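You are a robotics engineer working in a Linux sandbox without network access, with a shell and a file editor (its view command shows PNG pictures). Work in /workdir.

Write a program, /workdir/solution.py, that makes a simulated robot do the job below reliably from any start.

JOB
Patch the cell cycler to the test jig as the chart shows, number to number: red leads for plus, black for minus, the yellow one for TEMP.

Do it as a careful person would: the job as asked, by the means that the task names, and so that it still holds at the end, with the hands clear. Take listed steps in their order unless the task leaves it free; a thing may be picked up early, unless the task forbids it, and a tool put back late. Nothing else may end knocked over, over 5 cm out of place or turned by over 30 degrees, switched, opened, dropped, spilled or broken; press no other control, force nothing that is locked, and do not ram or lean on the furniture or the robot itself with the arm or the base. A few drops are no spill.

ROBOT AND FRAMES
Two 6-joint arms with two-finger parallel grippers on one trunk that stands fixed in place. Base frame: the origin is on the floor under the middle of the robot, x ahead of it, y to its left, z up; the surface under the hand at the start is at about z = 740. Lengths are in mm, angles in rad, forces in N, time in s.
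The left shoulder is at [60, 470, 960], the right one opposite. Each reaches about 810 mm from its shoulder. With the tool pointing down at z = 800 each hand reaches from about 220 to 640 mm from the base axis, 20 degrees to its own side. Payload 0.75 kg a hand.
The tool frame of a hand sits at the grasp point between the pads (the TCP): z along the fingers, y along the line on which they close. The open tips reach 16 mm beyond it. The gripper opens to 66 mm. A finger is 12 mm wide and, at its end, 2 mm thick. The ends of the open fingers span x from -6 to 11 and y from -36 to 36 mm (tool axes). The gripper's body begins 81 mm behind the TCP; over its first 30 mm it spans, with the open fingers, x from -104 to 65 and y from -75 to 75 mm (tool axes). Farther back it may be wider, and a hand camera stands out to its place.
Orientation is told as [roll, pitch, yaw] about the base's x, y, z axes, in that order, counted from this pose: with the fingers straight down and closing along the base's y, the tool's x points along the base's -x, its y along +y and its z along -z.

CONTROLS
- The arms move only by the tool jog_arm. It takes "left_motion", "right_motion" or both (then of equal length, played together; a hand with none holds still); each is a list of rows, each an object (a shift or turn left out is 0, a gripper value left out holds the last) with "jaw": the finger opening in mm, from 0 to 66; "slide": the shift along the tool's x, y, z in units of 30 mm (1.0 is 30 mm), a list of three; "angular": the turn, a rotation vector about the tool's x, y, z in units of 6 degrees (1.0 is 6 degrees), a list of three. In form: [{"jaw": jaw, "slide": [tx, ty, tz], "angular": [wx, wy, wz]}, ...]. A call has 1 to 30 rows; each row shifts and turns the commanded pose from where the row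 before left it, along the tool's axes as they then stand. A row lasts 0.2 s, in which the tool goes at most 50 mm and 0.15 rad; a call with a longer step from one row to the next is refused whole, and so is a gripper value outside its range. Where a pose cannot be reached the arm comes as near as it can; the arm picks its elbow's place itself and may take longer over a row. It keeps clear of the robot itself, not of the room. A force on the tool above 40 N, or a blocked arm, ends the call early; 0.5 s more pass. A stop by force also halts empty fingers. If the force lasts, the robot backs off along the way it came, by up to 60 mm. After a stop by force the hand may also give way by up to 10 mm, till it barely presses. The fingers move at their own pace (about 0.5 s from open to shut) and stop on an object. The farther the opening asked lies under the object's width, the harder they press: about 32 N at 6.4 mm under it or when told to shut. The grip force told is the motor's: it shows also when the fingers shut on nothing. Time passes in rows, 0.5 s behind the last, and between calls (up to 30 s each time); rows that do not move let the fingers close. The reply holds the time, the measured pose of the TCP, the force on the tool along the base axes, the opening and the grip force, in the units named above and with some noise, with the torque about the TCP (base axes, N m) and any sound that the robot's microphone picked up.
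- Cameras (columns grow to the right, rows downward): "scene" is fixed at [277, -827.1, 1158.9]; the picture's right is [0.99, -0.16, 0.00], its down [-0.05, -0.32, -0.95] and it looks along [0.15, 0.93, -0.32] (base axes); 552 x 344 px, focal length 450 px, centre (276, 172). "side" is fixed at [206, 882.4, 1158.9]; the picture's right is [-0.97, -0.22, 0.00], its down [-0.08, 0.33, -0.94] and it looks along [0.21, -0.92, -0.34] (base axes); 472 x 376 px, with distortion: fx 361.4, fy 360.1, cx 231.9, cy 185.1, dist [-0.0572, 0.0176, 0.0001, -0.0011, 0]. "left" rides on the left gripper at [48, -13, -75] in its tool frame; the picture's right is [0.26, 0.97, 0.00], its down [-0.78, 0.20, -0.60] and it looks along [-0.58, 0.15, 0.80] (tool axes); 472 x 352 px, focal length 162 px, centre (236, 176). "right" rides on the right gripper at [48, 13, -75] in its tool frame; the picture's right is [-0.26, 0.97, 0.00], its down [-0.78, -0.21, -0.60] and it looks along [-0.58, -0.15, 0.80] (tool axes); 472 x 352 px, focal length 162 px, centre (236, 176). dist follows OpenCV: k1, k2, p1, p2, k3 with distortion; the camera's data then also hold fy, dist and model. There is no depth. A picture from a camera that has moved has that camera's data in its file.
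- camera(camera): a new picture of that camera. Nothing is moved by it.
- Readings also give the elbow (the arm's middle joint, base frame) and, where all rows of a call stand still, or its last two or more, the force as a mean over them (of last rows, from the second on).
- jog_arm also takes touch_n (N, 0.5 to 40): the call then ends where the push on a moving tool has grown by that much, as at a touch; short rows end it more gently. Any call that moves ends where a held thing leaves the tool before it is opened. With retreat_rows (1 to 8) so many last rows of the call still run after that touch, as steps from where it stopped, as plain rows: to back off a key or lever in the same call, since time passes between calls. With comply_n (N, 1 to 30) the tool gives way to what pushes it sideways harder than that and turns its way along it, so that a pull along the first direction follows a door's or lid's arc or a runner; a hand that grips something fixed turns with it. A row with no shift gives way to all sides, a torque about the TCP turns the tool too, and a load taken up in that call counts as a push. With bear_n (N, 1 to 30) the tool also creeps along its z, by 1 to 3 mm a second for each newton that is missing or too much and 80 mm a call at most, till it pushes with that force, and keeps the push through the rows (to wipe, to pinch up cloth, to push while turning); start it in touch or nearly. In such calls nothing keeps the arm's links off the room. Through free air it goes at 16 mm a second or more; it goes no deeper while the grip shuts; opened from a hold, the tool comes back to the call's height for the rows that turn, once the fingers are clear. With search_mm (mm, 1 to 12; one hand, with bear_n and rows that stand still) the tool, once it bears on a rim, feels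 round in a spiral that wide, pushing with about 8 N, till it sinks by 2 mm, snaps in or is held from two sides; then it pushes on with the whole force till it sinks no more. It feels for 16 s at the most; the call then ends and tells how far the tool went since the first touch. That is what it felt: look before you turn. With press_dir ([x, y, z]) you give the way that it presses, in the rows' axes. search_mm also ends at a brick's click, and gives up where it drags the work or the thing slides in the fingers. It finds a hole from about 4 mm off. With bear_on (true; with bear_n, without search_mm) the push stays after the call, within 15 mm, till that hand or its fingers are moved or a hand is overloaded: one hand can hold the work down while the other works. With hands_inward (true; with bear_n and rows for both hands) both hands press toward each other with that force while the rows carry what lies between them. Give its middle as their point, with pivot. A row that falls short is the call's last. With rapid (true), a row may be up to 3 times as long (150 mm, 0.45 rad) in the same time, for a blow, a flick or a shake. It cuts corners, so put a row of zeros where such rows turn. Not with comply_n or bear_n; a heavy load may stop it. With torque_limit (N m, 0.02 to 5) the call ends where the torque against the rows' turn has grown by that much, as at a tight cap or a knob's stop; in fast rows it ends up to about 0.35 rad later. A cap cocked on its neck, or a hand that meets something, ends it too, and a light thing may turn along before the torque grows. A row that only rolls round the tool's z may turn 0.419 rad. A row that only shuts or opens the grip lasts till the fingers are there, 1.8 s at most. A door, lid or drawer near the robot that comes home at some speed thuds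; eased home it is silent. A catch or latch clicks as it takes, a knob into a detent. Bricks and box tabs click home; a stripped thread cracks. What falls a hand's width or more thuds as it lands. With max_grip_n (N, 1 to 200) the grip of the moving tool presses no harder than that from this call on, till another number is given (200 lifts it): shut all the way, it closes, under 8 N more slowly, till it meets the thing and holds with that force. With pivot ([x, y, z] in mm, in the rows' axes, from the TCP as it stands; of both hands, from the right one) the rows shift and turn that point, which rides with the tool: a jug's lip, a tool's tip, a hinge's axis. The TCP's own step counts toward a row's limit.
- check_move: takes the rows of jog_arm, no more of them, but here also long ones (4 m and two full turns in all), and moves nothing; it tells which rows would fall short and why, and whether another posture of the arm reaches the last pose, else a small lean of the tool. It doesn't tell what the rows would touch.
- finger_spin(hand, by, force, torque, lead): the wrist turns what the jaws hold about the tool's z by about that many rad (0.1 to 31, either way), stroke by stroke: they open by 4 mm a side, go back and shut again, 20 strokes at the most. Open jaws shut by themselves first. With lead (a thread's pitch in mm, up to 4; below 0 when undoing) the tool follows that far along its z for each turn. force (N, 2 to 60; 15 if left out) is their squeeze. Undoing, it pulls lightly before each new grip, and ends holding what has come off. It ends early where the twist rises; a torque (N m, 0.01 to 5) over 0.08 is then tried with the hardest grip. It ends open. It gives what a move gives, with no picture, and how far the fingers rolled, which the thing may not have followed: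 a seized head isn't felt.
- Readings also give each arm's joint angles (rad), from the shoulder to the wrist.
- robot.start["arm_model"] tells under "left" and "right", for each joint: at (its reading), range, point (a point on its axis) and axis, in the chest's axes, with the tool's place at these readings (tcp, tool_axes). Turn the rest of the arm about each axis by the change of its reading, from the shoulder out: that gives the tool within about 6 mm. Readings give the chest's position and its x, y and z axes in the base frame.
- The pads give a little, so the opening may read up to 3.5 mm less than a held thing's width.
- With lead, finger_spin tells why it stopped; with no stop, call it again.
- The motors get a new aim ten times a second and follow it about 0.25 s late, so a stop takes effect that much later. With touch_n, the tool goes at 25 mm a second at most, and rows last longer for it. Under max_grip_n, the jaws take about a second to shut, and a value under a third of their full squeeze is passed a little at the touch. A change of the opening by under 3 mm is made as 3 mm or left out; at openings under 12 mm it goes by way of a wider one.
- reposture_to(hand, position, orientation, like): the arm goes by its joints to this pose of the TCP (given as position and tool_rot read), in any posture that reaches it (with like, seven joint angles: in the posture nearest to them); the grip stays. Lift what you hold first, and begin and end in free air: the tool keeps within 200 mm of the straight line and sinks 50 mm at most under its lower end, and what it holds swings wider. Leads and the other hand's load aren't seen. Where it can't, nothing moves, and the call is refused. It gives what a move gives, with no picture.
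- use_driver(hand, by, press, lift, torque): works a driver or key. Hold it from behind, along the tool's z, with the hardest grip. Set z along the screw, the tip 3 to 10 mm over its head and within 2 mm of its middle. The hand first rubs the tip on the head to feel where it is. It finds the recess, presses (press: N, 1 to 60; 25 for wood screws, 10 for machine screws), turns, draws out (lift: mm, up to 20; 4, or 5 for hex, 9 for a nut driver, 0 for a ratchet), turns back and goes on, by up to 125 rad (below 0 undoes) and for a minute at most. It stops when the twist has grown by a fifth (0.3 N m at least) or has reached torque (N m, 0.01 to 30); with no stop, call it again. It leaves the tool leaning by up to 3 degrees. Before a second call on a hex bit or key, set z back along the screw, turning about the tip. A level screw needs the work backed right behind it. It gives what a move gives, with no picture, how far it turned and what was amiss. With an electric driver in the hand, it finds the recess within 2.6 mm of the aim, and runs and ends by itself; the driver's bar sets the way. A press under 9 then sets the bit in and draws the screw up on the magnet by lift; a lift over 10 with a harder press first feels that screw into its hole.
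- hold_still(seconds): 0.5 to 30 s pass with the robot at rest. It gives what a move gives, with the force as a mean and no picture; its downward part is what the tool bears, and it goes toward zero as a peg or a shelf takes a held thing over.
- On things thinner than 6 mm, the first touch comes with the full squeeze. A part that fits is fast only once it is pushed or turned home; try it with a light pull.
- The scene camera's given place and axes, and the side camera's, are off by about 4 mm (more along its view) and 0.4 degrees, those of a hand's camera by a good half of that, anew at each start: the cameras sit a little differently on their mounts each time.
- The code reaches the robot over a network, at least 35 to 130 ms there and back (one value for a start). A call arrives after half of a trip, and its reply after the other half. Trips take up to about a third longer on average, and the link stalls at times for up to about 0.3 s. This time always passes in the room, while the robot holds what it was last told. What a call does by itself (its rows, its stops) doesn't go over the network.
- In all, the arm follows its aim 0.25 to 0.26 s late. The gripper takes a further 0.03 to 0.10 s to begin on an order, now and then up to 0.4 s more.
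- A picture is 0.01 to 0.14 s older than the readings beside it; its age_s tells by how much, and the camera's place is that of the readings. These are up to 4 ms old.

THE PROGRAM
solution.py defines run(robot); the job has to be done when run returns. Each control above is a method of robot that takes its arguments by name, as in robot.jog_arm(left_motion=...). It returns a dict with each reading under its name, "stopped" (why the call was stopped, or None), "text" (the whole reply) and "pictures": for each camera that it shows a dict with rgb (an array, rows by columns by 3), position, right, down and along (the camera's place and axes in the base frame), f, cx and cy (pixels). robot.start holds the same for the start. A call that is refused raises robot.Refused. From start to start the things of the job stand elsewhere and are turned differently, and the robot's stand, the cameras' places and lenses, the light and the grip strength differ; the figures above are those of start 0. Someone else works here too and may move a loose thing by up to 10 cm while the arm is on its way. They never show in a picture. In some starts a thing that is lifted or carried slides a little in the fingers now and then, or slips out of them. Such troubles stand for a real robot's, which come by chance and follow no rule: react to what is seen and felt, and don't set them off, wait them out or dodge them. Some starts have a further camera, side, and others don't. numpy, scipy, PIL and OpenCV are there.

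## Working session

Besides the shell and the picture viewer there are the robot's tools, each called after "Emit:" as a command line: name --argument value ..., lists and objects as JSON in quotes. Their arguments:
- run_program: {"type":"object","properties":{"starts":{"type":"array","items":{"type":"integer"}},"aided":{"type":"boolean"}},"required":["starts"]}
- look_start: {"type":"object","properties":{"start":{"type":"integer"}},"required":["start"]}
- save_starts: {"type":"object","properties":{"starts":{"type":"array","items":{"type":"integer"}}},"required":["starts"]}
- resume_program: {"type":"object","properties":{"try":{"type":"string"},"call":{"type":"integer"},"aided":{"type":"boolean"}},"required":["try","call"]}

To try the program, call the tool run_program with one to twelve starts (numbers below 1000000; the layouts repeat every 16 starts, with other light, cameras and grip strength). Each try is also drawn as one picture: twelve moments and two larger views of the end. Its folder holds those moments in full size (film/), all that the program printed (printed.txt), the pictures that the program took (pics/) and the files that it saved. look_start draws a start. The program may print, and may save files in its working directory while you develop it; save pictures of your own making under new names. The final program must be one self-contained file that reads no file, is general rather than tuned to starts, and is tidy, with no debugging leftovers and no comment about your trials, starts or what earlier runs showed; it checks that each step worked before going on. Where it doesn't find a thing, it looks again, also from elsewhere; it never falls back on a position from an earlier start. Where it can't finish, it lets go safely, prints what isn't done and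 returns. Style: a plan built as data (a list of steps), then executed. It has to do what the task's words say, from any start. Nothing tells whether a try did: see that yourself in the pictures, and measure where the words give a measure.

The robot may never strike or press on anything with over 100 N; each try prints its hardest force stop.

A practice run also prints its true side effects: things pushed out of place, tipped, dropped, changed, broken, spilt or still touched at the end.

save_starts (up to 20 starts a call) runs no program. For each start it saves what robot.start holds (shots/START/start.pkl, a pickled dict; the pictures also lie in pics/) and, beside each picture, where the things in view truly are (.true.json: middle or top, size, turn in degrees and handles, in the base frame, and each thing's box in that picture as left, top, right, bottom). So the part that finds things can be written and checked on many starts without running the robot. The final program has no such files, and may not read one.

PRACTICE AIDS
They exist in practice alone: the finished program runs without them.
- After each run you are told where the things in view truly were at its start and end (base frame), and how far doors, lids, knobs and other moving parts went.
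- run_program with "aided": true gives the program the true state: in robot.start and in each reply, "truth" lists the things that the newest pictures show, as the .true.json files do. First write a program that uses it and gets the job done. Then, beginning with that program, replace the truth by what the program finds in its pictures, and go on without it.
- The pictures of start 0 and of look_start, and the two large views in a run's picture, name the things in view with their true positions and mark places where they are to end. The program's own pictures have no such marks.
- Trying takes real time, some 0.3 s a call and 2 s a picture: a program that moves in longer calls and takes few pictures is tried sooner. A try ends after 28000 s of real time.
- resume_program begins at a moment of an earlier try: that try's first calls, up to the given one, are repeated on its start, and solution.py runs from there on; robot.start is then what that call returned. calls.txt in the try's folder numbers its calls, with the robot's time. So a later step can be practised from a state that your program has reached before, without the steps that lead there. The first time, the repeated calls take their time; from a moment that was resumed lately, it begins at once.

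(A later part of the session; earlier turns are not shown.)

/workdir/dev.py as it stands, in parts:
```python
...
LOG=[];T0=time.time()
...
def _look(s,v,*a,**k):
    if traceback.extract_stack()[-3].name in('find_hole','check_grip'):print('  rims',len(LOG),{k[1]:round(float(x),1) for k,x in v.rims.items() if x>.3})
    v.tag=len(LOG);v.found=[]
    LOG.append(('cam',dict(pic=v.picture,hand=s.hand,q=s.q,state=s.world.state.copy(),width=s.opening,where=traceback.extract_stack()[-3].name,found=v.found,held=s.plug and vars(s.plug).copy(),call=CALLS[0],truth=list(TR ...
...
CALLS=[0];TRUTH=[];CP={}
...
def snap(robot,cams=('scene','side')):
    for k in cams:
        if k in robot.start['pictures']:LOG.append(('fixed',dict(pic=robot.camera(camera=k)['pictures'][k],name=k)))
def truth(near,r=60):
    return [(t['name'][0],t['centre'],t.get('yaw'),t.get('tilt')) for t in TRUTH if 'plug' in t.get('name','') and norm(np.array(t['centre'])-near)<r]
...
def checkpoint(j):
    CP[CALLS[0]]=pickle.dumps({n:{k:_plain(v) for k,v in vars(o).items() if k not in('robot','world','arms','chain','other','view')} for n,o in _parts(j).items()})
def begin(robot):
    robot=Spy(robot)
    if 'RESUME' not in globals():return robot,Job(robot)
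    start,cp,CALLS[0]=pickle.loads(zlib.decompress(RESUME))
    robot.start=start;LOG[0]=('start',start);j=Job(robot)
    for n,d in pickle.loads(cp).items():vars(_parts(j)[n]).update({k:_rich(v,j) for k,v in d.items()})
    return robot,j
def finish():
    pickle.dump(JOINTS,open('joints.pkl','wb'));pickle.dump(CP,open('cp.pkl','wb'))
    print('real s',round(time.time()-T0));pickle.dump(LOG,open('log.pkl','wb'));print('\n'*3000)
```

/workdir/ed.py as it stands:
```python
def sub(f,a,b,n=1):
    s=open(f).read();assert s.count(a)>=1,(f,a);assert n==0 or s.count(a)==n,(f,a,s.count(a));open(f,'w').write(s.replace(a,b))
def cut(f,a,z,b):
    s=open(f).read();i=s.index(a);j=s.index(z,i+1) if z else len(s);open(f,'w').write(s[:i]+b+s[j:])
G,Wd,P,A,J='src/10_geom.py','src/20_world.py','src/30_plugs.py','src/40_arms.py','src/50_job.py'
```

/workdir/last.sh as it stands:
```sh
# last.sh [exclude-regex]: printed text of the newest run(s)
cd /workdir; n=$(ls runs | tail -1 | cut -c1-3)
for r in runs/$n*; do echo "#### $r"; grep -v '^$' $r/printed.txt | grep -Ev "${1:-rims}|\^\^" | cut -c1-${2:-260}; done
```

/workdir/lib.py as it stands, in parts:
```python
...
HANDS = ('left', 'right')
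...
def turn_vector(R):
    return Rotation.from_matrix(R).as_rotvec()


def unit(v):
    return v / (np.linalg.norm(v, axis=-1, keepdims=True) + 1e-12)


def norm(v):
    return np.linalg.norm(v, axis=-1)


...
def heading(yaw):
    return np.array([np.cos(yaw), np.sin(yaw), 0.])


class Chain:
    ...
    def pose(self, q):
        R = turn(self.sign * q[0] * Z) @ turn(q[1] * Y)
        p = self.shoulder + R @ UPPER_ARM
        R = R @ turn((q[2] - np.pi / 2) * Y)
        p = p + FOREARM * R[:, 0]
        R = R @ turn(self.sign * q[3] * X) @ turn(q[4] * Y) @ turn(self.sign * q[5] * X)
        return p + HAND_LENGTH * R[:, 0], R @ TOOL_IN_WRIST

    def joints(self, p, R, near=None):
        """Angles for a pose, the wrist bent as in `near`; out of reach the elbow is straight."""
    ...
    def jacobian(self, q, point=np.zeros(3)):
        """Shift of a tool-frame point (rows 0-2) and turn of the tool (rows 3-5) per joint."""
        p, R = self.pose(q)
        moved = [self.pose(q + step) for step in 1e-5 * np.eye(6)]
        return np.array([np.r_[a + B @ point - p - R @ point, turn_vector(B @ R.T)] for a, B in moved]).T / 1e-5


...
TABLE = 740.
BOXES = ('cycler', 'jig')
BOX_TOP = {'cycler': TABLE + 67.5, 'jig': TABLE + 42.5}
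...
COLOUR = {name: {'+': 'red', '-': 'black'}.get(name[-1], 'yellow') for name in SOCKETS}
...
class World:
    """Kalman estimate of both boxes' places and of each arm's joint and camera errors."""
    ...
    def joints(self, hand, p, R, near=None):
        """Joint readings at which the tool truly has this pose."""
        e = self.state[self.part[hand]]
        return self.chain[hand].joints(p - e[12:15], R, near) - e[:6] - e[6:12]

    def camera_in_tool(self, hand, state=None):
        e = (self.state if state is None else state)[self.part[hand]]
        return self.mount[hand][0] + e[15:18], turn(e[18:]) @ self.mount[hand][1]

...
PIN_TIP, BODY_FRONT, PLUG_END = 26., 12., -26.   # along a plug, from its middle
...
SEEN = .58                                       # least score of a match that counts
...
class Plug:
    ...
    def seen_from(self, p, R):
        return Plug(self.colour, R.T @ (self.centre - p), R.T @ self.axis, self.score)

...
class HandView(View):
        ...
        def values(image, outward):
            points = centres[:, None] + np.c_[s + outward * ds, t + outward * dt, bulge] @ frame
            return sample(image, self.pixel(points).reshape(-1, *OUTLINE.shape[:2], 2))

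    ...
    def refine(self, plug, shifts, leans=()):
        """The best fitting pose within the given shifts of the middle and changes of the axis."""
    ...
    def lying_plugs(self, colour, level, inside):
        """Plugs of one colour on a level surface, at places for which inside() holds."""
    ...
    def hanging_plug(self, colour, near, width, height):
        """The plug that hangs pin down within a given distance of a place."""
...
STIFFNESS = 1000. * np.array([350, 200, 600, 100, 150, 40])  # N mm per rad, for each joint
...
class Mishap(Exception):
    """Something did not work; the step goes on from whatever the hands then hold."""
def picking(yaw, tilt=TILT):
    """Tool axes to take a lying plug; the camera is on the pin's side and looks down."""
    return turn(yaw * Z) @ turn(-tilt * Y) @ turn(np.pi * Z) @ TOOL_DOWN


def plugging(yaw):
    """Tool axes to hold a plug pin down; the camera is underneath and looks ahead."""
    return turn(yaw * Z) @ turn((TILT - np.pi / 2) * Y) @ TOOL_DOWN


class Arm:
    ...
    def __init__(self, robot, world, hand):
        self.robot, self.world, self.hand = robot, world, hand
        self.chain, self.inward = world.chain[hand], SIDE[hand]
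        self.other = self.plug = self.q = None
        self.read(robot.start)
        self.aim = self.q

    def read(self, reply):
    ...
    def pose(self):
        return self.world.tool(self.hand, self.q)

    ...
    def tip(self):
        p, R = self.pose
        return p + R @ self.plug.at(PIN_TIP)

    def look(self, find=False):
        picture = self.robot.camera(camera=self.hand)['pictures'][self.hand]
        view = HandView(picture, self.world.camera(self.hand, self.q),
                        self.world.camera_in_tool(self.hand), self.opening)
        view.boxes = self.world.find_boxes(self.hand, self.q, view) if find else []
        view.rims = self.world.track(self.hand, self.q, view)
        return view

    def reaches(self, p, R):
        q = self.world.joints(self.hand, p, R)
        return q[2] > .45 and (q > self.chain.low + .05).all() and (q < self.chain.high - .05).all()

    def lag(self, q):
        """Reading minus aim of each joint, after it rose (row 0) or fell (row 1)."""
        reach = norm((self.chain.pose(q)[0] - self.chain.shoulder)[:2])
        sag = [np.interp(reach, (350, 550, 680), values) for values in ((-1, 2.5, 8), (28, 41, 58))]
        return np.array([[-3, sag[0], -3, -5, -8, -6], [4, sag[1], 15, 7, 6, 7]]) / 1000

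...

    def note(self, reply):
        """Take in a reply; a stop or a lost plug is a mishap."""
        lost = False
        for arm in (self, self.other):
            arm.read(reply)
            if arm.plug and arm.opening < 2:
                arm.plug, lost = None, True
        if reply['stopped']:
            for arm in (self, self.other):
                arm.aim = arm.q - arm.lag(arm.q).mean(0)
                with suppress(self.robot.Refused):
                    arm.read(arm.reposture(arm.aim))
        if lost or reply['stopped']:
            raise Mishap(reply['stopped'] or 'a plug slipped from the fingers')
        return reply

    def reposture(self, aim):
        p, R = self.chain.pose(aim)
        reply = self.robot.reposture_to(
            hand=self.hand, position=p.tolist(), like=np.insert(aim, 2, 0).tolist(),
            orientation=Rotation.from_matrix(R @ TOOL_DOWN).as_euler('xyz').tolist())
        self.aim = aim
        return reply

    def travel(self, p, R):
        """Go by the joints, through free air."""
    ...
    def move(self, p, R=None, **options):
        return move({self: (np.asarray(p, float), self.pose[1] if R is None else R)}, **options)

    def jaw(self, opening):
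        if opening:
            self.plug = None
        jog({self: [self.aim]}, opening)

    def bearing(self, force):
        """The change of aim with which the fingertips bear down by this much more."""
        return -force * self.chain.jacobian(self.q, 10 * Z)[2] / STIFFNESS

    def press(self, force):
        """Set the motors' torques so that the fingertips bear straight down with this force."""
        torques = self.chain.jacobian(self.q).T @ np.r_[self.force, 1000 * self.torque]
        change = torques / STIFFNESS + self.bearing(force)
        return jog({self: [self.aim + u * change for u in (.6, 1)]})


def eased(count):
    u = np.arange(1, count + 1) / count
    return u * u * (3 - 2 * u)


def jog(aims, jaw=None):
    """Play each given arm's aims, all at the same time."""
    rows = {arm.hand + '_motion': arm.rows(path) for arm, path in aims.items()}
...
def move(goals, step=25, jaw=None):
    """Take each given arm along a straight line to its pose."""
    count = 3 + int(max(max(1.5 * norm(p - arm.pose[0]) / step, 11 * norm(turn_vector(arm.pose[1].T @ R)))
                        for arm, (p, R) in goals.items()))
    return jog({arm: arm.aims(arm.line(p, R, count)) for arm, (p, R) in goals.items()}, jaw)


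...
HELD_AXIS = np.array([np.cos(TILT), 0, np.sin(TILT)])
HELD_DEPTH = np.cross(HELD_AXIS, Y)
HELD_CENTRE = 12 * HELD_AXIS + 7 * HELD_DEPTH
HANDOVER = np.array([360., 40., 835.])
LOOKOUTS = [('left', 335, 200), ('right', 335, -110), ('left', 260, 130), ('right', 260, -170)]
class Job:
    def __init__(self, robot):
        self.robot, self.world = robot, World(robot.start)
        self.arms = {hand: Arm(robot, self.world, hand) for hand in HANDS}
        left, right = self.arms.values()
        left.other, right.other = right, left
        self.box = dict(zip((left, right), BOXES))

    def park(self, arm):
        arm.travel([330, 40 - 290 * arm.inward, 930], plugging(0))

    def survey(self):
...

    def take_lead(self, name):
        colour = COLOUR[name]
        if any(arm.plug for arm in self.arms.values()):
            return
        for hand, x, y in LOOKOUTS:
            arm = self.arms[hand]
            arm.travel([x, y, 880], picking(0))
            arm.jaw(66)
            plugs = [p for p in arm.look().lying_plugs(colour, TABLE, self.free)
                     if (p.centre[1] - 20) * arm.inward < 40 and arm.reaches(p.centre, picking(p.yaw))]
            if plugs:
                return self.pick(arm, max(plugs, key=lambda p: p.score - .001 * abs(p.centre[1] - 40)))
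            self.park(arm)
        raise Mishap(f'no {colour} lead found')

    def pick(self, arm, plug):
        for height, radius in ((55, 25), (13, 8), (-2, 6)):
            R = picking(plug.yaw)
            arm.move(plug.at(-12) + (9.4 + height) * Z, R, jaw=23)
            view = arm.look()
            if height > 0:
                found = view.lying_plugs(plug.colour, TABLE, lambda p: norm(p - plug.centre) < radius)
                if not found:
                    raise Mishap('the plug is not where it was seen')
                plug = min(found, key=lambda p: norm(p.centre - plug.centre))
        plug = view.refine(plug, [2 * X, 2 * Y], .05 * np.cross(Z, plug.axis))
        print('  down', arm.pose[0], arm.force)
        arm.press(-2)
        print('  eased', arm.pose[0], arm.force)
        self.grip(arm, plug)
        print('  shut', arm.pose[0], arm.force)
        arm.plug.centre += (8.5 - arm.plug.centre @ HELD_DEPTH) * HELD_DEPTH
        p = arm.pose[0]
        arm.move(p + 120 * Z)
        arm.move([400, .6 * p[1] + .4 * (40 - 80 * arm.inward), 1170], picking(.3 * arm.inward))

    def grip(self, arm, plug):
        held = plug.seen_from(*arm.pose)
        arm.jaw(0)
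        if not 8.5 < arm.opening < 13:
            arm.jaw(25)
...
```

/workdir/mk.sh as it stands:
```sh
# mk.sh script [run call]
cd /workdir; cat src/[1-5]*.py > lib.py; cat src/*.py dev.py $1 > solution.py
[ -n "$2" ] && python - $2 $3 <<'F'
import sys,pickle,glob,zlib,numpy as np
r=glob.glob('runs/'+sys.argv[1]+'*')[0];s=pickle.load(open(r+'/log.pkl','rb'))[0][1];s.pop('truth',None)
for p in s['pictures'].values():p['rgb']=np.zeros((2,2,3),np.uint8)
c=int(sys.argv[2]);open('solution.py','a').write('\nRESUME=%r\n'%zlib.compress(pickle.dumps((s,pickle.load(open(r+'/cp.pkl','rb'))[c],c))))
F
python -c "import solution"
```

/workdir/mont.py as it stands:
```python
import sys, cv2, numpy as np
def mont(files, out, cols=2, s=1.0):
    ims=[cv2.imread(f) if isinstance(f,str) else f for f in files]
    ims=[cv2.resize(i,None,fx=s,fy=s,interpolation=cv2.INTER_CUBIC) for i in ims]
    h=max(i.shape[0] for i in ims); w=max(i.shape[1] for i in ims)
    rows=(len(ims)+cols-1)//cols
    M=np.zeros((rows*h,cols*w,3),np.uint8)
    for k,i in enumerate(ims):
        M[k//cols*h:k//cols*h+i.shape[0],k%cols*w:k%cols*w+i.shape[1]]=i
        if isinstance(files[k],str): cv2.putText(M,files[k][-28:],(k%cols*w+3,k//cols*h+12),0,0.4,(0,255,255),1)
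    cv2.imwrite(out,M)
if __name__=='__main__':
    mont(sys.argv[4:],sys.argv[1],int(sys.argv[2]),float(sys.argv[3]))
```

View /workdir/v/m.png

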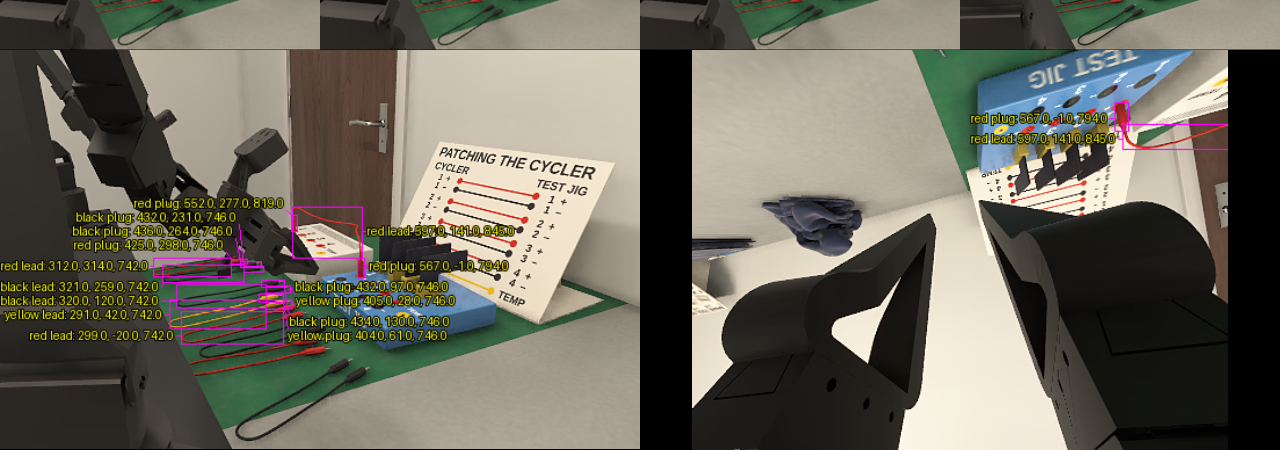

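```bash
cd /workdir && cp -r src old/src_013 && python - <<'E'
from ed import *
cut(A,"    def note(self, reply):","    def reposture",'''    def note(self, reply, seeking=False):
        """Take in a reply; a lost plug or a stop that was not asked for is a mishap."""
        both = self, self.other
        for arm in both:
            arm.read(reply)
        if seeking or reply['stopped'] or 'out of reach' in reply['text']:
            for arm in both:
                arm.relax()
        lost = [arm for arm in both if arm.plug and arm.opening < 1]
        for arm in lost:
            arm.plug = None
        if lost:
            raise Mishap('a plug slipped from the fingers')
        if reply['stopped'] and not seeking:
            raise Mishap(reply['stopped'])
        return reply

    def relax(self):
        """Set a known aim at which the arm rests where it is, after the robot has changed it."""
        self.aim = self.q
        with suppress(self.robot.Refused):
            self.read(self.reposture(self.q - self.lag(self.q).mean(0)))

''')
cut(A,"    def bearing(self, force):","def eased",'''    def press(self, force):
        """Set the motors' torques so that the fingertips bear straight down with this force."""
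        torques = self.chain.jacobian(self.q).T @ np.r_[self.force - force * Z, 1000 * self.torque]
        return jog({self: [self.aim + u * torques / STIFFNESS for u in (.6, 1)]})

    def seek(self, force, radius):
        """Feel for the hole under the pin and push the plug in; tells whether it snapped home."""
        reply = self.robot.jog_arm(**{self.hand + '_motion': [{}] * 5}, bear_n=force, search_mm=radius,
                                   press_dir=(-self.pose[1][2]).tolist())
        return 'snap' in self.note(reply, seeking=True)['text'].partition('heard:')[2].partition('\\n')[0]


''')
sub(A,"self.other = self.plug = self.q = None\n","self.other = self.plug = self.q = None\n        self.firm = False\n")
cut(J,"HELD_CENTRE","HANDOVER","HELD_CENTRE = 11 * HELD_AXIS + 8 * HELD_DEPTH\n")
cut(J,"    def take_lead(self, name):",None,'''    def take_lead(self, name):
        colour = COLOUR[name]
        if any(arm.plug for arm in self.arms.values()):
            return
        for hand, x, y in LOOKOUTS:
            arm = self.arms[hand]
            arm.travel([x, y, 880], picking(0))
            arm.jaw(66)
            plugs = [p for p in arm.look().lying_plugs(colour, TABLE, self.free)
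                     if (p.centre[1] - 20) * arm.inward < 40 and arm.reaches(p.centre, picking(p.yaw))]
            if plugs:
                return self.pick(arm, max(plugs, key=lambda p: p.score - .001 * abs(p.centre[1] - 40)))
            self.park(arm)
        raise Mishap(f'no {colour} lead found')

    def pick(self, arm, plug):
        for height, radius in ((55, 25), (15, 8)):
            arm.move(plug.at(-11) + (9.4 + height) * Z, picking(plug.yaw), jaw=23)
            found = arm.look().lying_plugs(plug.colour, TABLE, lambda p: norm(p - plug.centre) < radius)
            if not found:
                raise Mishap('the plug is not where it was seen')
            plug = min(found, key=lambda p: norm(p.centre - plug.centre))
        for height in (3, .5, -2, -4.5, -7):
            arm.move(plug.at(-11) + (9.4 + height) * Z, picking(plug.yaw))
            if arm.force[2] > 6:
                break
        print('  down', height, arm.pose[0], arm.force)
        arm.press(-2)
        self.grip(arm, plug)
        arm.plug.centre += (8.5 - arm.plug.centre @ HELD_DEPTH) * HELD_DEPTH
        p = arm.pose[0]
        arm.move(p + 120 * Z)
        arm.move([400, .6 * p[1] + .4 * (40 - 80 * arm.inward), 1170], picking(.3 * arm.inward))

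    def grip(self, arm, plug):
        held = plug.seen_from(*arm.pose)
        arm.jaw(0)
        if not 8.5 < arm.opening < 13:
            arm.jaw(25)
            raise Mishap('the fingers missed the plug')
        held.centre[1], held.axis = 0, unit(held.axis * [1, 0, 1])
        arm.plug, arm.firm = held, True

    def check_grip(self, arm):
        view = arm.look()
        view.p, view.R = self.world.camera_in_tool(arm.hand)
        arm.plug = view.refine(arm.plug, [4 * arm.plug.axis, 3 * Y], .03 * Y)
        if arm.opening < 8.5 or arm.plug.score < .4 or not 5.5 < arm.plug.centre @ HELD_AXIS < 18:
            arm.firm = False
            raise Mishap('a plug has shifted in the fingers')
        return view

    def aloft(self, arm):
        return HANDOVER + [-10, -35 * arm.inward, 330], plugging(.5 * arm.inward)

    def take_other_end(self, name):
        holder = next(arm for arm in self.arms.values() if arm.plug)
        taker = holder.other
        if taker.plug:
            return
        holder.travel(*self.aloft(holder))
        yaw = .4 * taker.inward
        R = plugging(yaw)
        taker.move(HANDOVER - 80 * heading(yaw) + 50 * Z, R, jaw=66)
        plug = taker.look().hanging_plug(COLOUR[name], HANDOVER, 70, 30)
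        for back, width in ((30, 14), (0, 7), (0, 7)):
            if plug.score < SEEN:
                raise Mishap('the hanging plug is not in sight')
            taker.move(plug.centre - R @ HELD_CENTRE - back * heading(yaw), R, jaw=44, step=15)
            plug = taker.look().hanging_plug(COLOUR[name], plug.centre, width, 7)
        self.grip(taker, plug)
        taker.plug.centre -= 1.5 * HELD_DEPTH

    def regrip(self, name):
        for arm in self.arms.values():
            if not arm.firm:
                self.abreast()
                move({arm.other: self.aloft(arm.other),
                      arm: (HANDOVER + [0, -10 * arm.inward, 45], plugging(.4 * arm.inward))})
                arm.jaw(66)
                self.take_other_end(name)

    def abreast(self):
        move({arm: (np.array([400, 40 - 130 * arm.inward, 900]), plugging(.3 * arm.inward))
              for arm in self.arms.values()})

    def over(self, arm, name, offset):
        socket = self.world.socket(self.box[arm], name)
        x, y, _ = socket - arm.chain.shoulder
        R = plugging(np.arctan2(y, x) - .4 * arm.inward)
        return socket + offset - R @ arm.plug.at(PIN_TIP), R

    def carry(self, name):
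        left, right = self.arms.values()
        beyond = (45, 10) if COLOUR[name] == 'red' else (14, 14)
        for a, b in (([-110, 0, 60], [-130, 0, 85]), ([-28, 0, 40], [-28, 0, 60]), ([-28, 0, 15], [-28, 0, 15])):
            move({left: self.over(left, name, a), right: self.over(right, name, b)})
        for arm in left, right:
            self.check_grip(arm)
        for a, b in (([-24, 0, 6], [-24, 0, 8]), ([beyond[0], 0, 6], [beyond[1], 0, 8]), ([0, 0, 12], [0, 0, 12])):
            move({left: self.over(left, name, a), right: self.over(right, name, b)}, step=12)
            print('  way', [(arm.tip - self.world.socket(self.box[arm], name)).round(1).tolist() for arm in (left, right)])

    def seat(self, arm, name):
        box, bias = self.box[arm], np.zeros(3)
        self.check_grip(arm)
        for attempt in range(4):
            if attempt:
                arm.move(*self.over(arm, name, 12 * Z - bias))
            arm.move(*self.over(arm, name, 4 * Z - bias), step=8)
            view = arm.look()
            miss = (arm.tip - self.world.socket(box, name)) * [1, 1, 0]
            print('  hover', arm.hand, arm.tip - self.world.socket(box, name), view.rims[box, name])
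            if norm(miss) < 1.4 + .3 * attempt:
                break
            bias += .6 * miss
        arm.firm = False
        for force, radius in ((22, 5), (27, 2)):
            snapped = arm.seek(force, radius)
            at = arm.tip - self.world.socket(box, name)
            print('  seek', arm.hand, snapped, at)
            if snapped:
                arm.firm = True
                self.seated.add((box, name))
                return
            if not -13 < at[2] < -3:
                break
        raise Mishap(f'the plug did not go into {name} of the {box}')

    def plug_in(self, name):
        for arm in self.arms.values():
            self.seat(arm, name)

    def let_go(self, name):
        for arm in self.arms.values():
            arm.plug = None
        jog({arm: [arm.aim] for arm in self.arms.values()}, 26)
        move({arm: (arm.pose[0] - 50 * arm.pose[1][:, 2], arm.pose[1]) for arm in self.arms.values()})
        move({arm: (np.array([330, 40 - 290 * arm.inward, 930]), plugging(0)) for arm in self.arms.values()})

    def pull_out(self, arm, name):
        box = self.box[arm]
        for force in (12, 17, 21, 24, 27, 30):
            arm.press(-force)
            print('  pull', force, arm.tip - self.world.socket(box, name), arm.force)
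            if arm.tip[2] > BOX_TOP[box]:
                return self.seated.discard((box, name))
        raise Mishap('the plug does not come out')

    def recover(self, name):
        for arm in self.arms.values():
            if not arm.plug:
                arm.jaw(26)
                p, R = arm.pose
                arm.move(p - 70 * R[:, 2])
                self.park(arm)
        holders = [arm for arm in self.arms.values() if arm.plug]
        for arm in holders:
            at = arm.tip - self.world.socket(self.box[arm], name)
            if norm(at[:2]) < 10 and at[2] < -2:
                self.pull_out(arm, name)
        if holders:
            move({arm: (np.maximum(arm.pose[0], [0, -999, 920]), arm.pose[1]) for arm in holders})
        if len(holders) == 2:
            self.abreast()


''')
sub(J,"        self.box = dict(zip((left, right), BOXES))\n","        self.box = dict(zip((left, right), BOXES))\n        self.seated = set()\n")
sub('dev.py',"""    if traceback.extract_stack()[-3].name in('find_hole','check_grip'):print('  rims',len(LOG),{k[1]:round(float(x),1) for k,x in v.rims.items() if x>.3})
""","""    if traceback.extract_stack()[-3].name in('seat',) and TRUTH:print('  true',len(LOG),truth(s.pose[0],25))
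""")
E
cat > r1.py <<'E'
def run(robot):
  robot,j=begin(robot)
  try:
    j.survey();fails=0
    for name in '1+ 2+ 3+ 4+ TEMP 4- 3- 2- 1-'.split():
      while True:
        try:
          for st in (j.take_lead,j.take_other_end,j.regrip,j.carry,j.plug_in,j.let_go):
            print('==',name,st.__name__,CALLS[0]);checkpoint(j);st(name)
          break
        except Mishap as e:
          print('MISHAP',name,CALLS[0],len(LOG),e);snap(robot);[a.look() for a in j.arms.values()];fails+=1
          if fails>4:raise
          checkpoint(j);j.recover(name)
      a=j.arms['left'];a.travel([470,70,930],picking(-.25));a.jaw(66);a.look();j.park(a)
  except Exception:
    print(traceback.format_exc());snap(robot);[a.look() for a in j.arms.values()]
  finish()
E
sh mk.sh r1.py
```

```text
(no output)
```

Emit:
run_program --starts '[0,1,2,3]' --aided true

```text
start 0: the program ran to its end; ended at 658 s after 335 calls; force stops 0; side effects: patch red a is still touched; patch red lead is still touched; picture: runs/017_start0/film.png
truly, at the start (base frame, mm): red lead middle [297.0, 329.0, 742.0]; red plug middle [412.0, 335.0, 746.0], turned 85.0 degrees; red plug middle [409.0, 302.0, 746.0], turned 85.0 degrees; black lead middle [304.0, 254.0, 742.0]; black plug middle [418.0, 265.0, 746.0], turned 88.0 degrees; black plug middle [417.0, 232.0, 746.0], turned 88.0 degrees; red lead middle [312.0, 187.0, 742.0]; red plug middle [425.0, 200.0, 746.0], turned 88.0 degrees; red plug middle [425.0, 167.0, 746.0], turned 88.0 degrees; black lead middle [284.0, 102.0, 742.0]; black plug middle [397.0, 129.0, 746.0], turned 97.0 degrees; black plug middle [397.0, 96.0, 746.0], turned 90.0 degrees; yellow lead middle [296.0, 57.0, 743.0]; yellow plug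 middle [407.0, 63.0, 746.0], turned 82.0 degrees; yellow plug middle [411.0, 29.0, 746.0], turned 84.0 degrees; red lead middle [312.0, -16.0, 742.0]
truly, at the end (base frame, mm): red lead middle [547.0, 48.0, 842.0]; red plug middle [552.0, 185.0, 823.0], turned -105.0 degrees; red plug middle [582.0, -86.0, 794.0], turned 6.0 degrees; black lead middle [304.0, 254.0, 742.0]; black plug middle [418.0, 265.0, 746.0], turned 88.0 degrees; black plug middle [417.0, 232.0, 746.0], turned 88.0 degrees; red lead middle [605.0, 101.0, 840.0]; red plug middle [580.0, -40.0, 794.0], turned -24.0 degrees; red plug middle [552.0, 231.0, 819.0], turned -101.0 degrees; black lead middle [284.0, 102.0, 742.0]; black plug middle [397.0, 129.0, 746.0], turned 97.0 degrees; black plug middle [397.0, 96.0, 746.0], turned 90.0 degrees; yellow lead middle [296.0, 57.0, 743.0]; yellow plug middle [407.0, 63.0, 746.0], turned 82.0 degrees; yellow plug middle [411.0, 29.0, 746.0], turned 84.0 degrees; red lead middle [557.0, 145.0, 833.0]

start 1: the program ran to its end; ended at 517 s after 262 calls; force stops 1, the hardest at 40 N; side effects: patch red b is still touched; picture: runs/017_start1/film.png
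truly, at the start (base frame, mm): red lead middle [312.0, 314.0, 742.0]; red plug middle [425.0, 330.0, 746.0], turned 90.0 degrees; red plug middle [425.0, 298.0, 746.0], turned 90.0 degrees; black lead middle [321.0, 259.0, 742.0]; black plug middle [436.0, 264.0, 746.0], turned 84.0 degrees; black plug middle [432.0, 231.0, 746.0], turned 84.0 degrees; red lead middle [273.0, 190.0, 742.0]; red plug middle [387.0, 198.0, 746.0], turned 86.0 degrees; red plug middle [385.0, 165.0, 746.0], turned 86.0 degrees; black lead middle [320.0, 120.0, 742.0]; black plug middle [434.0, 130.0, 746.0], turned 86.0 degrees; black plug middle [432.0, 97.0, 746.0], turned 86.0 degrees; yellow lead middle [291.0, 42.0, 742.0]; yellow plug middle [404.0, 61.0, 746.0], turned 91.0 degrees; yellow plug middle [405.0, 28.0, 746.0], turned 91.0 degrees; red lead middle [299.0, -20.0, 742.0]
truly, at the end (base frame, mm): red lead middle [375.0, 36.0, 1040.0]; red plug middle [369.0, 35.0, 841.0], turned -19.0 degrees; red plug middle [355.0, 67.0, 1156.0], turned -113.0 degrees; black lead middle [321.0, 259.0, 742.0]; black plug middle [436.0, 264.0, 746.0], turned 84.0 degrees; black plug middle [432.0, 231.0, 746.0], turned 84.0 degrees; red lead middle [596.0, 95.0, 843.0]; red plug middle [564.0, -47.0, 794.0], turned -28.0 degrees; red plug middle [552.0, 231.0, 819.0], turned -85.0 degrees; black lead middle [320.0, 120.0, 742.0]; black plug middle [434.0, 130.0, 746.0], turned 86.0 degrees; black plug middle [432.0, 97.0, 746.0], turned 86.0 degrees; yellow lead middle [291.0, 42.0, 742.0]; yellow plug middle [404.0, 61.0, 746.0], turned 91.0 degrees; yellow plug middle [405.0, 28.0, 746.0], turned 91.0 degrees; red lead middle [552.0, 141.0, 834.0]

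start 2: the program ran to its end; ended at 463 s after 240 calls; force stops 0; side effects: patch red a is still touched; picture: runs/017_start2/film.png
truly, at the start (base frame, mm): red lead middle [318.0, 293.0, 742.0]; red plug middle [427.0, 329.0, 746.0], turned 100.0 degrees; red plug middle [433.0, 296.0, 746.0], turned 100.0 degrees; black lead middle [321.0, 242.0, 742.0]; black plug middle [434.0, 260.0, 746.0], turned 91.0 degrees; black plug middle [435.0, 227.0, 746.0], turned 91.0 degrees; red lead middle [297.0, 183.0, 742.0]; red plug middle [411.0, 197.0, 746.0], turned 89.0 degrees; red plug middle [410.0, 164.0, 746.0], turned 89.0 degrees; black lead middle [307.0, 109.0, 742.0]; black plug middle [419.0, 131.0, 746.0], turned 93.0 degrees; black plug middle [421.0, 98.0, 746.0], turned 93.0 degrees; yellow lead middle [290.0, 37.0, 742.0]; yellow plug middle [401.0, 65.0, 746.0], turned 96.0 degrees; yellow plug middle [404.0, 32.0, 746.0], turned 96.0 degrees; red lead middle [312.0, -16.0, 742.0]
truly, at the end (base frame, mm): red lead middle [369.0, 30.0, 1037.0]; red plug middle [352.0, 7.0, 1149.0], turned -16.0 degrees; red plug middle [358.0, 34.0, 850.0], turned 163.0 degrees; black lead middle [321.0, 242.0, 742.0]; black plug middle [434.0, 260.0, 746.0], turned 91.0 degrees; black plug middle [435.0, 227.0, 746.0], turned 91.0 degrees; red lead middle [588.0, 95.0, 840.0]; red plug middle [547.0, -44.0, 794.0], turned -26.0 degrees; red plug middle [552.0, 231.0, 819.0], turned -86.0 degrees; black lead middle [307.0, 109.0, 742.0]; black plug middle [419.0, 131.0, 746.0], turned 93.0 degrees; black plug middle [421.0, 98.0, 746.0], turned 93.0 degrees; yellow lead middle [290.0, 37.0, 742.0]; yellow plug middle [401.0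, 65.0, 746.0], turned 96.0 degrees; yellow plug middle [404.0, 32.0, 746.0], turned 96.0 degrees; red lead middle [542.0, 145.0, 834.0]

start 3: the program ran to its end; ended at 300 s after 149 calls; force stops 0; side effects: patch red a is still touched; patch red b is still touched; picture: runs/017_start3/film.png
truly, at the start (base frame, mm): red lead middle [284.0, 322.0, 742.0]; red plug middle [398.0, 332.0, 746.0], turned 87.0 degrees; red plug middle [397.0, 299.0, 746.0], turned 87.0 degrees; black lead middle [282.0, 248.0, 742.0]; black plug middle [395.0, 269.0, 746.0], turned 92.0 degrees; black plug middle [396.0, 236.0, 746.0], turned 92.0 degrees; red lead middle [314.0, 188.0, 742.0]; red plug middle [428.0, 206.0, 746.0], turned 91.0 degrees; red plug middle [428.0, 174.0, 746.0], turned 91.0 degrees; black lead middle [308.0, 89.0, 744.0]; black plug middle [416.0, 135.0, 746.0], turned 106.0 degrees; black plug middle [418.0, 103.0, 746.0], turned 100.0 degrees; yellow lead middle [270.0, 39.0, 743.0]; yellow plug middle [379.0, 63.0, 746.0], turned 97.0 degrees; yellow plug middle [387.0, 31.0, 746.0], turned 90.0 degrees; red lead middle [268.0, -27.0, 742.0]
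truly, at the end (base frame, mm): red lead middle [284.0, 322.0, 742.0]; red plug middle [398.0, 332.0, 746.0], turned 87.0 degrees; red plug middle [397.0, 299.0, 746.0], turned 87.0 degrees; black lead middle [282.0, 248.0, 742.0]; black plug middle [395.0, 269.0, 746.0], turned 92.0 degrees; black plug middle [396.0, 236.0, 746.0], turned 92.0 degrees; red lead middle [611.0, 107.0, 843.0]; red plug middle [580.0, -30.0, 800.0], turned -27.0 degrees; red plug middle [554.0, 231.0, 824.0], turned -86.0 degrees; black lead middle [308.0, 89.0, 744.0]; black plug middle [416.0, 135.0, 746.0], turned 106.0 degrees; black plug middle [418.0, 103.0, 746.0], turned 100.0 degrees; yellow lead middle [270.0, 40.0, 743.0]; yellow plug middle [379.0, 63.0, 746.0], turned 96.0 degrees; yellow plug middle [387.0, 31.0, 746.0], turned 88.0 degrees; red lead middle [554.0, 149.0, 834.0]
```

```bash
cd /workdir; sh last.sh 'rims|hang|lying|==|way|check|grip |true|hover|down|went since' 200
```

```text
#### runs/017_start0
  seek left True [  2.8  -0.2 -15.3]
  seek right False [  6.8   2.1 -10.8]
  seek right True [ 11.    2.7 -17.5]
  seek left True [  2.6  -0.1 -15.3]
  seek right False [  6.    1.8 -11.2]
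  seek right True [  7.3   1.8 -16.2]
  seek left False [ 5.4 -1.1 -7.5]
  seek left True [  6.   -1.4 -14.2]
  seek right False [  5.5   0.7 -10.3]
  seek right True [  8.9   1.2 -16.1]
  seek left False [ 5.   1.1 -4.4]
  seek left False [ 8.4 -2.3 -7.2]
MISHAP 4+ 273 274 the plug did not go into 4+ of the cycler
  pull 12 [12.  -3.9  6.6] [ 2.5 -0.9 -4. ]
Traceback (most recent call last):
  File "solution.py", line 976, in run
  File "solution.py", line 795, in take_other_end
real s 746
#### runs/017_start1
  seek left False [ 3.7 -0.9 -9.1]
  seek left True [  5.   -1.4 -14.3]
  seek right False [  8.    2.4 -10.7]
  seek right True [ 10.    3.8 -19.4]
  seek left False [ 5.5 -0.8 -8.1]
  seek left True [  6.1  -1.7 -15. ]
  seek right True [  7.    2.4 -17.8]
  seek left False [ 1.4 -0.6 -8.6]
  seek left True [  2.5  -1.2 -12.1]
  seek right False [ 7.4  4.1 -6.8]
  seek right False [ 13.1  10.  -20.9]
MISHAP 3+ 197 198 the plug did not go into 3+ of the jig
  pull 12 [  2.4  -0.3 -10.9] [ 0.  -1.6 -9.1]
  NOTE 203 jog_arm None ['heard: pop']
  pull 17 [ 6.8 -3.7  6.7] [ 0.7  1.1 -3. ]
MISHAP 3+ 254 255 the fingers missed the plug
Traceback (most recent call last):
  File "solution.py", line 976, in run
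  File "solution.py", line 798, in take_other_end
    self.grip(taker, plug)
  File "solution.py", line 902, in g
    r=f(s,*a,**k);after(s,r,*a,**k);return r
  File "solution.py", line 767, in grip
    raise Mishap('the fingers missed the plug')
<run_path>.Mishap: the fingers missed the plug
real s 598
#### runs/017_start2
  seek left False [ 1.7  0.2 -7.6]
  seek left True [  3.2   0.1 -14.3]
  seek right True [  7.2   1.4 -16.8]
  seek left False [ 4.5 -0.5 -9.6]
  seek left True [  6.   -0.6 -14.1]
  seek right True [  7.    2.1 -17.8]
  seek left False [14.3  6.3 -1.3]
MISHAP 3+ 187 188 the plug did not go into 3+ of the cycler
Traceback (most recent call last):
  File "solution.py", line 976, in run
  File "solution.py", line 795, in take_other_end
real s 487
#### runs/017_start3
  seek left False [ 3.1 -0.3 -9.9]
  seek left True [  4.9  -0.9 -15.7]
  seek right False [  9.6   2.4 -12.1]
  seek right True [ 12.2   3.1 -19.9]
  seek left False [  4.2  -0.5 -10.4]
  seek left True [  7.5  -1.2 -15.5]
  seek right False [ 10.1   3.4 -15.2]
MISHAP 2+ 133 134 the plug did not go into 2+ of the jig
  pull 12 [  7.4  -0.6 -14.9] [-2.3 -0.3 -9.7]
  pull 17 [  7.5  -0.4 -14.4] [ -4.5   2.  -12.5]
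  pull 21 [  7.7  -0.4 -13.8] [ -3.5   0.1 -16.4]
  pull 24 [  7.9  -0.7 -12.6] [ -2.4   0.1 -19.8]
  pull 27 [  8.1  -0.7 -11.5] [ -2.   -0.8 -21.6]
  NOTE 143 jog_arm stopped in row 2 (left hand): the arm was blocked; the commanded pose is now the measured one []
Traceback (most recent call last):
  File "solution.py", line 976, in run
  File "solution.py", line 859, in plug_in
    self.seat(arm, name)
  File "solution.py", line 855, in seat
    raise Mishap(f'the plug did not go into {name} of the {box}')
<run_path>.Mishap: the plug did not go into 2+ of the jig
During handling of the above exception, another exception occurred:
Traceback (most recent call last):
  File "solution.py", line 981, in run
  File "solution.py", line 888, in recover
    self.pull_out(arm, name)
  File "solution.py", line 871, in pull_out
    arm.press(-force)
  File "solution.py", line 651, in press
    return jog({self: [self.aim + u * torques / STIFFNESS for u in (.6, 1)]})
  File "solution.py", line 674, in jog
    reply = arm.note(arm.robot.jog_arm(**{key: some[first:first + 30] for key, some in rows.items()}))
  File "solution.py", line 614, in note
    raise Mishap(reply['stopped'])
<run_path>.Mishap: stopped in row 2 (left hand): the arm was blocked; the commanded pose is now the measured one
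real s 310
```

```bash
cd /workdir && cat > seeks.py <<'E'
from dbg import *
np.set_printoptions(formatter={'float':lambda x:'%5.1f'%x})
for r in sorted(glob.glob('runs/'+sys.argv[1]+'*')):
    Jn=pickle.load(open(r+'/joints.pkl','rb'));W=World(pickle.load(open(r+'/log.pkl','rb'))[0][1]);print(r)
    for h in HANDS:
        R=[x for x in Jn if x[0]==h]
        for a,b,c in zip(R,R[1:],R[2:]):
            if b[6][-2:]==['seek','note']:
                (p0,R0),(p1,R1),(p2,R2)=[W.chain[h].pose(x[2]) for x in(a,b,c)]
                if abs(b[2]-a[2]).max()>.02:print(h[0],b[1],'dp',p1-p0,'rot',57*turn_vector(R1@R0.T),'dq',1e3*(b[2]-a[2]),'F',b[4],'relax',p2-p1)
E
python seeks.py 017 | cut -c1-190; grep -v '^$' runs/017_start3/printed.txt | grep -E 'way|hover|true|check|grip|went|down' | cut -c1-150 | sed 's/stopped in row.*one//'
```

```text
runs/017_start0
l 67 dp [  1.7  -0.2 -18.2] rot [ -0.4  -2.6  -0.0] dq [  2.7  65.8   6.7 -139.1  69.9 159.7] F [ -3.6   0.5   3.0] relax [ -0.0  -0.1   0.0]
l 130 dp [  0.8  -1.7 -16.0] rot [ -0.5  -4.4   0.4] dq [ 14.0  68.6  12.2 -165.6 105.9 195.7] F [ -5.1   1.3   4.4] relax [  0.0  -0.1   0.1]
l 197 dp [  3.4  -2.2 -12.2] rot [ -0.0  -4.2   0.1] dq [ 10.6  58.8   1.8 -159.6  85.8 166.6] F [ -1.8   0.7   3.8] relax [ -0.1  -0.1  -0.0]
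l 200 dp [ -1.1   0.4  -6.9] rot [ -2.3  -3.0   0.4] dq [  4.0  31.4  20.7 -117.8  68.2 158.2] F [ -5.1   2.2   5.3] relax [  0.0   0.0   0.2]
l 268 dp [  3.5   0.0  -6.4] rot [ -0.1  -1.8   2.6] dq [ 13.5  38.1 -23.9 -15.7  63.6  49.5] F [  8.1   1.6  10.6] relax [ -0.1  -0.4  -0.2]
l 271 dp [  2.2  -2.8  -2.3] rot [ -1.3  -2.8  -1.3] dq [ -2.2  17.7  15.5 -152.5  20.0 148.5] F [  2.0  -3.0  10.3] relax [  0.1  -0.2   0.0]
r 79 dp [  4.5   2.1 -17.4] rot [  1.3  -2.8   0.3] dq [ -1.1  52.1  -8.5 -188.5 -16.9 189.3] F [ -2.6  -2.7   4.7] relax [ -0.2   0.1   0.1]
r 82 dp [ -0.2   1.7  -5.2] rot [  2.7  -7.8  -0.8] dq [ 17.8  43.6  29.5 -376.1  80.1 380.9] F [  0.8   1.3   1.9] relax [ -0.0   0.1   0.0]
r 139 dp [  5.2   2.3 -17.7] rot [  1.2  -2.5   0.7] dq [ -4.4  54.4 -10.1 -193.2  -3.7 190.8] F [ -1.4  -0.5   3.2] relax [ -0.1   0.1   0.1]
r 142 dp [ -0.9   0.6  -4.2] rot [  2.4  -3.9  -0.2] dq [  6.9  20.9  29.5 -225.1  47.9 246.3] F [  0.8   1.7   2.6] relax [ -0.1   0.1   0.0]
r 206 dp [  3.4   2.1 -14.5] rot [  1.0  -2.3   1.4] dq [ -5.8  42.8   3.8 -205.5   3.7 196.0] F [ -1.3  -1.1   3.0] relax [ -0.1   0.1   0.1]
r 209 dp [ -0.2   1.5  -5.3] rot [  3.1  -5.3   0.1] dq [  6.3  34.9  30.2 -269.6  89.4 292.3] F [ -0.8   1.0   1.5] relax [  0.0   0.1   0.0]
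runs/017_start1
l 59 dp [  2.2   1.4 -14.5] rot [  0.5  -3.5   0.6] dq [  9.0  63.8   7.6 -131.8  95.1 150.3] F [ -4.6   0.7   4.2] relax [  0.0  -0.1   0.0]
l 62 dp [ -0.3   3.2  -6.2] rot [ -1.8  -4.3  -1.1] dq [-11.6  36.5  39.2 -190.4  92.0 200.9] F [ -7.1   1.0   6.3] relax [ -0.1  -0.1   0.1]
l 122 dp [  2.8   1.2 -13.8] rot [ -0.2  -3.6   0.9] dq [  8.7  59.5   7.2 -146.0  91.1 170.6] F [ -7.0   2.9   4.8] relax [ -0.1   0.1   0.1]
l 125 dp [ -1.0   2.0  -8.0] rot [ -1.4  -3.8   0.1] dq [  2.6  39.7  28.3 -146.1  92.6 173.6] F [ -7.3   1.3   5.4] relax [ -0.1   0.0   0.1]
l 180 dp [  1.2   0.1 -11.6] rot [ -0.1  -2.2   0.4] dq [  6.6  41.8   4.9 -111.1  54.2 124.0] F [ -6.2   2.4   5.3] relax [ -0.2   0.0   0.1]
l 183 dp [ -0.3   2.7  -4.6] rot [ -2.3  -3.6   0.2] dq [ -1.6  24.9  34.7 -173.7  75.3 202.9] F [ -6.9   3.8   3.7] relax [  0.0   0.0   0.1]
r 68 dp [  5.2   2.4 -14.9] rot [  2.2  -4.3   0.7] dq [ -2.0  50.0  10.1 -326.8  -2.2 321.8] F [ -1.1  -0.4   3.4] relax [ -0.1   0.0   0.1]
r 71 dp [ -0.2   0.0  -9.4] rot [  2.6  -3.5   0.4] dq [  1.2  29.4  29.8 -277.2  39.1 288.8] F [ -1.8  -1.6   3.2] relax [ -0.1  -0.0   0.0]
r 131 dp [  4.5   0.9 -21.0] rot [  2.0  -2.5   1.2] dq [ -9.8  56.6   6.4 -287.1   0.4 286.5] F [ -3.2  -2.8   3.4] relax [  0.0   0.0   0.1]
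r 192 dp [  7.0   3.1 -10.2] rot [  0.5  -2.3  -0.5] dq [  1.9  49.8 -29.9 -100.5  35.3 103.0] F [  0.2  -1.4   9.2] relax [  0.0   0.1   0.0]
r 195 dp [  3.3   4.7 -14.8] rot [  2.4  -3.5   0.3] dq [  3.3  60.2  -7.2 -213.2  56.0 230.9] F [ -0.5  -0.5  -0.4] relax [  0.0  -0.0   0.0]
runs/017_start2
l 59 dp [  1.0  -1.1 -12.6] rot [  0.2  -2.2   0.1] dq [  7.6  48.3   4.7 -103.1  58.4 116.8] F [ -4.6   1.0   4.5] relax [ -0.1  -0.0   0.0]
l 62 dp [ -0.3   0.5  -7.2] rot [ -0.6  -3.0   0.1] dq [  4.8  36.4  16.7 -105.3  72.6 127.6] F [ -6.6   0.6   3.1] relax [  0.0  -0.1   0.1]
l 124 dp [  2.0   1.1 -15.0] rot [ -0.1  -5.5   0.1] dq [  8.9  70.6  21.7 -209.5 124.0 226.1] F [ -2.0  -0.2   2.4] relax [ -0.1  -0.0   0.1]
l 127 dp [ -0.4   0.9  -5.1] rot [ -1.2  -4.1  -0.3] dq [  1.8  37.5  22.4 -122.7  93.0 140.5] F [ -3.9   1.1   4.3] relax [ -0.1  -0.1   0.1]
l 185 dp [ 12.2   6.9  -6.0] rot [ -0.6  -1.4   0.1] dq [-28.7  31.6 -13.8 -104.4   4.0  92.0] F [ -8.2   4.7  10.9] relax [  0.1  -0.3   0.2]
r 62 dp [  1.4   0.5   3.7] rot [  0.5  -0.6  -0.1] dq [ -0.3  -3.1   0.9 -27.3   1.2  27.6] F [  1.2   1.3   0.8] relax [ -0.2  -0.1  -0.4]
r 68 dp [  4.8  -0.3 -22.0] rot [  1.5  -2.9   0.4] dq [ -4.7  59.1   3.4 -275.8   4.3 274.4] F [ -3.9  -3.6   3.6] relax [  0.0  -0.1   0.1]
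r 136 dp [  4.0   1.2 -23.2] rot [  1.4  -3.5  -0.6] dq [  4.9  74.4  -8.6 -243.5  57.1 257.3] F [  0.3   1.9   0.6] relax [  0.0  -0.0   0.1]
runs/017_start3
l 61 dp [  2.2   0.2 -12.6] rot [ -0.4  -2.0  -0.2] dq [ -1.0  47.3   6.3 -124.1  51.1 133.4] F [ -3.9   0.7   3.2] relax [ -0.1  -0.0   0.1]
l 64 dp [ -0.3   1.4  -6.7] rot [ -2.5  -3.6  -0.6] dq [ -7.9  34.6  33.3 -179.5  81.4 204.9] F [ -7.7   2.8   4.4] relax [ -0.1   0.0   0.1]
l 122 dp [  2.4  -0.6 -14.9] rot [ -0.5  -2.4   0.1] dq [  3.3  55.3   2.8 -130.8  61.5 145.5] F [ -4.9   1.7   5.7] relax [ -0.1  -0.0   0.1]
l 125 dp [  0.1   0.9  -6.9] rot [ -2.1  -5.7   0.0] dq [  5.7  51.7  31.9 -185.6 136.1 216.8] F [ -6.3   2.2   6.3] relax [ -0.1   0.0   0.1]
r 70 dp [  7.7   2.3 -17.4] rot [  0.9  -2.8  -0.4] dq [ -0.9  67.7 -43.8 -149.0  -0.7 144.0] F [ -0.2   1.1   3.2] relax [ -0.1   0.0   0.0]
r 73 dp [  0.6   1.2  -7.4] rot [  1.6  -3.2  -1.9] dq [ 13.7  38.9 -12.8 -159.9  42.8 181.0] F [ -3.4  -4.6   3.2] relax [ -0.1   0.0   0.0]
r 131 dp [  6.4   4.0 -19.7] rot [  2.2  -3.6   0.7] dq [ -3.3  66.8 -12.6 -277.5   1.8 281.0] F [  0.5   1.8   2.3] relax [ -0.1  -0.0   0.0]
  down -4.5 [369.7  -3.9 754.5] [-5.1  8.8  7.6]
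  grip left (array([11.1,  0. ,  8.3,  0. ,  0.1]), 1.25) 10.5
  grip right (array([9.3, 0. , 9.9, 0. , 0.3]), 1.41) 10.1
== 1+ regrip 49
  check 53 left (array([10.4,  0.2,  8.5, -0.2,  0.1]), 0.86) 10.1
  check 54 right (array([ 9.3, -0.7,  8.4,  0.7,  0.3]), 0.9) 10.1
  way [[-22.5, 0.0, 7.0], [-22.7, -1.8, 8.2]]
  way [[44.9, -0.3, 3.7], [10.8, 0.1, 8.3]]
  way [[0.4, 0.4, 11.5], [0.5, -1.1, 11.2]]
  check 58 left (array([10.8,  0.1,  8.5,  0.2,  0.1]), 0.87) 10.1
  true 60 []
  hover left [-0.3  0.1  2.3] 0.9375
  NOTE 61 jog_arm  ['the l
  NOTE 64 jog_arm  ['the l
  check 67 right (array([ 9.2, -1.2,  8.4,  1.2,  0.3]), 0.83) 10.1
  true 69 []
  hover right [0.4 0.6 5.4] 1.0
  NOTE 70 jog_arm  ['the 
  NOTE 73 jog_arm  ['the 
  down -2 [418.  174.9 755.7] [-5.3  5.2  7.7]
  grip left (array([9.6, 0. , 9.7, 0. , 0.1]), 1.07) 10.5
  grip right (array([9.8, 0. , 8.4, 0. , 0.8]), 1.39) 10.1
== 2+ regrip 110
  check 114 left (array([9.2, 0.3, 8.5, 0.4, 0.1]), 0.84) 10.1
  check 115 right (array([10. , -0.4,  6.9,  0.5,  0.8]), 0.86) 10.1
  way [[-22.9, 0.5, 7.0], [-21.9, -1.7, 8.2]]
  way [[44.4, -1.1, 5.0], [10.2, 0.6, 8.3]]
  way [[0.7, -0.1, 10.8], [0.2, -0.3, 13.2]]
  check 119 left (array([ 9.2, -0. ,  8.5,  0.5,  0.1]), 0.81) 10.1
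  true 121 [('r', [551.0, 232.0, 837.0], -88.0, 0)]
  hover left [0.5 0.5 3.7] 0.96875
  NOTE 122 jog_arm  ['the 
  NOTE 125 jog_arm  ['the 
  check 128 right (array([10.7, -0.3,  6.9,  0.5,  0.8]), 0.86) 10.1
  true 130 [('r', [577.0, -31.0, 813.0], -26.0, 1)]
  hover right [ 1.3 -0.2  4.7] 1.0
  NOTE 131 jog_arm  ['the
    print('==',name,st.__name__,CALLS[0]);checkpoint(j);st(name)
    checkpoint(j);j.recover(name)
```

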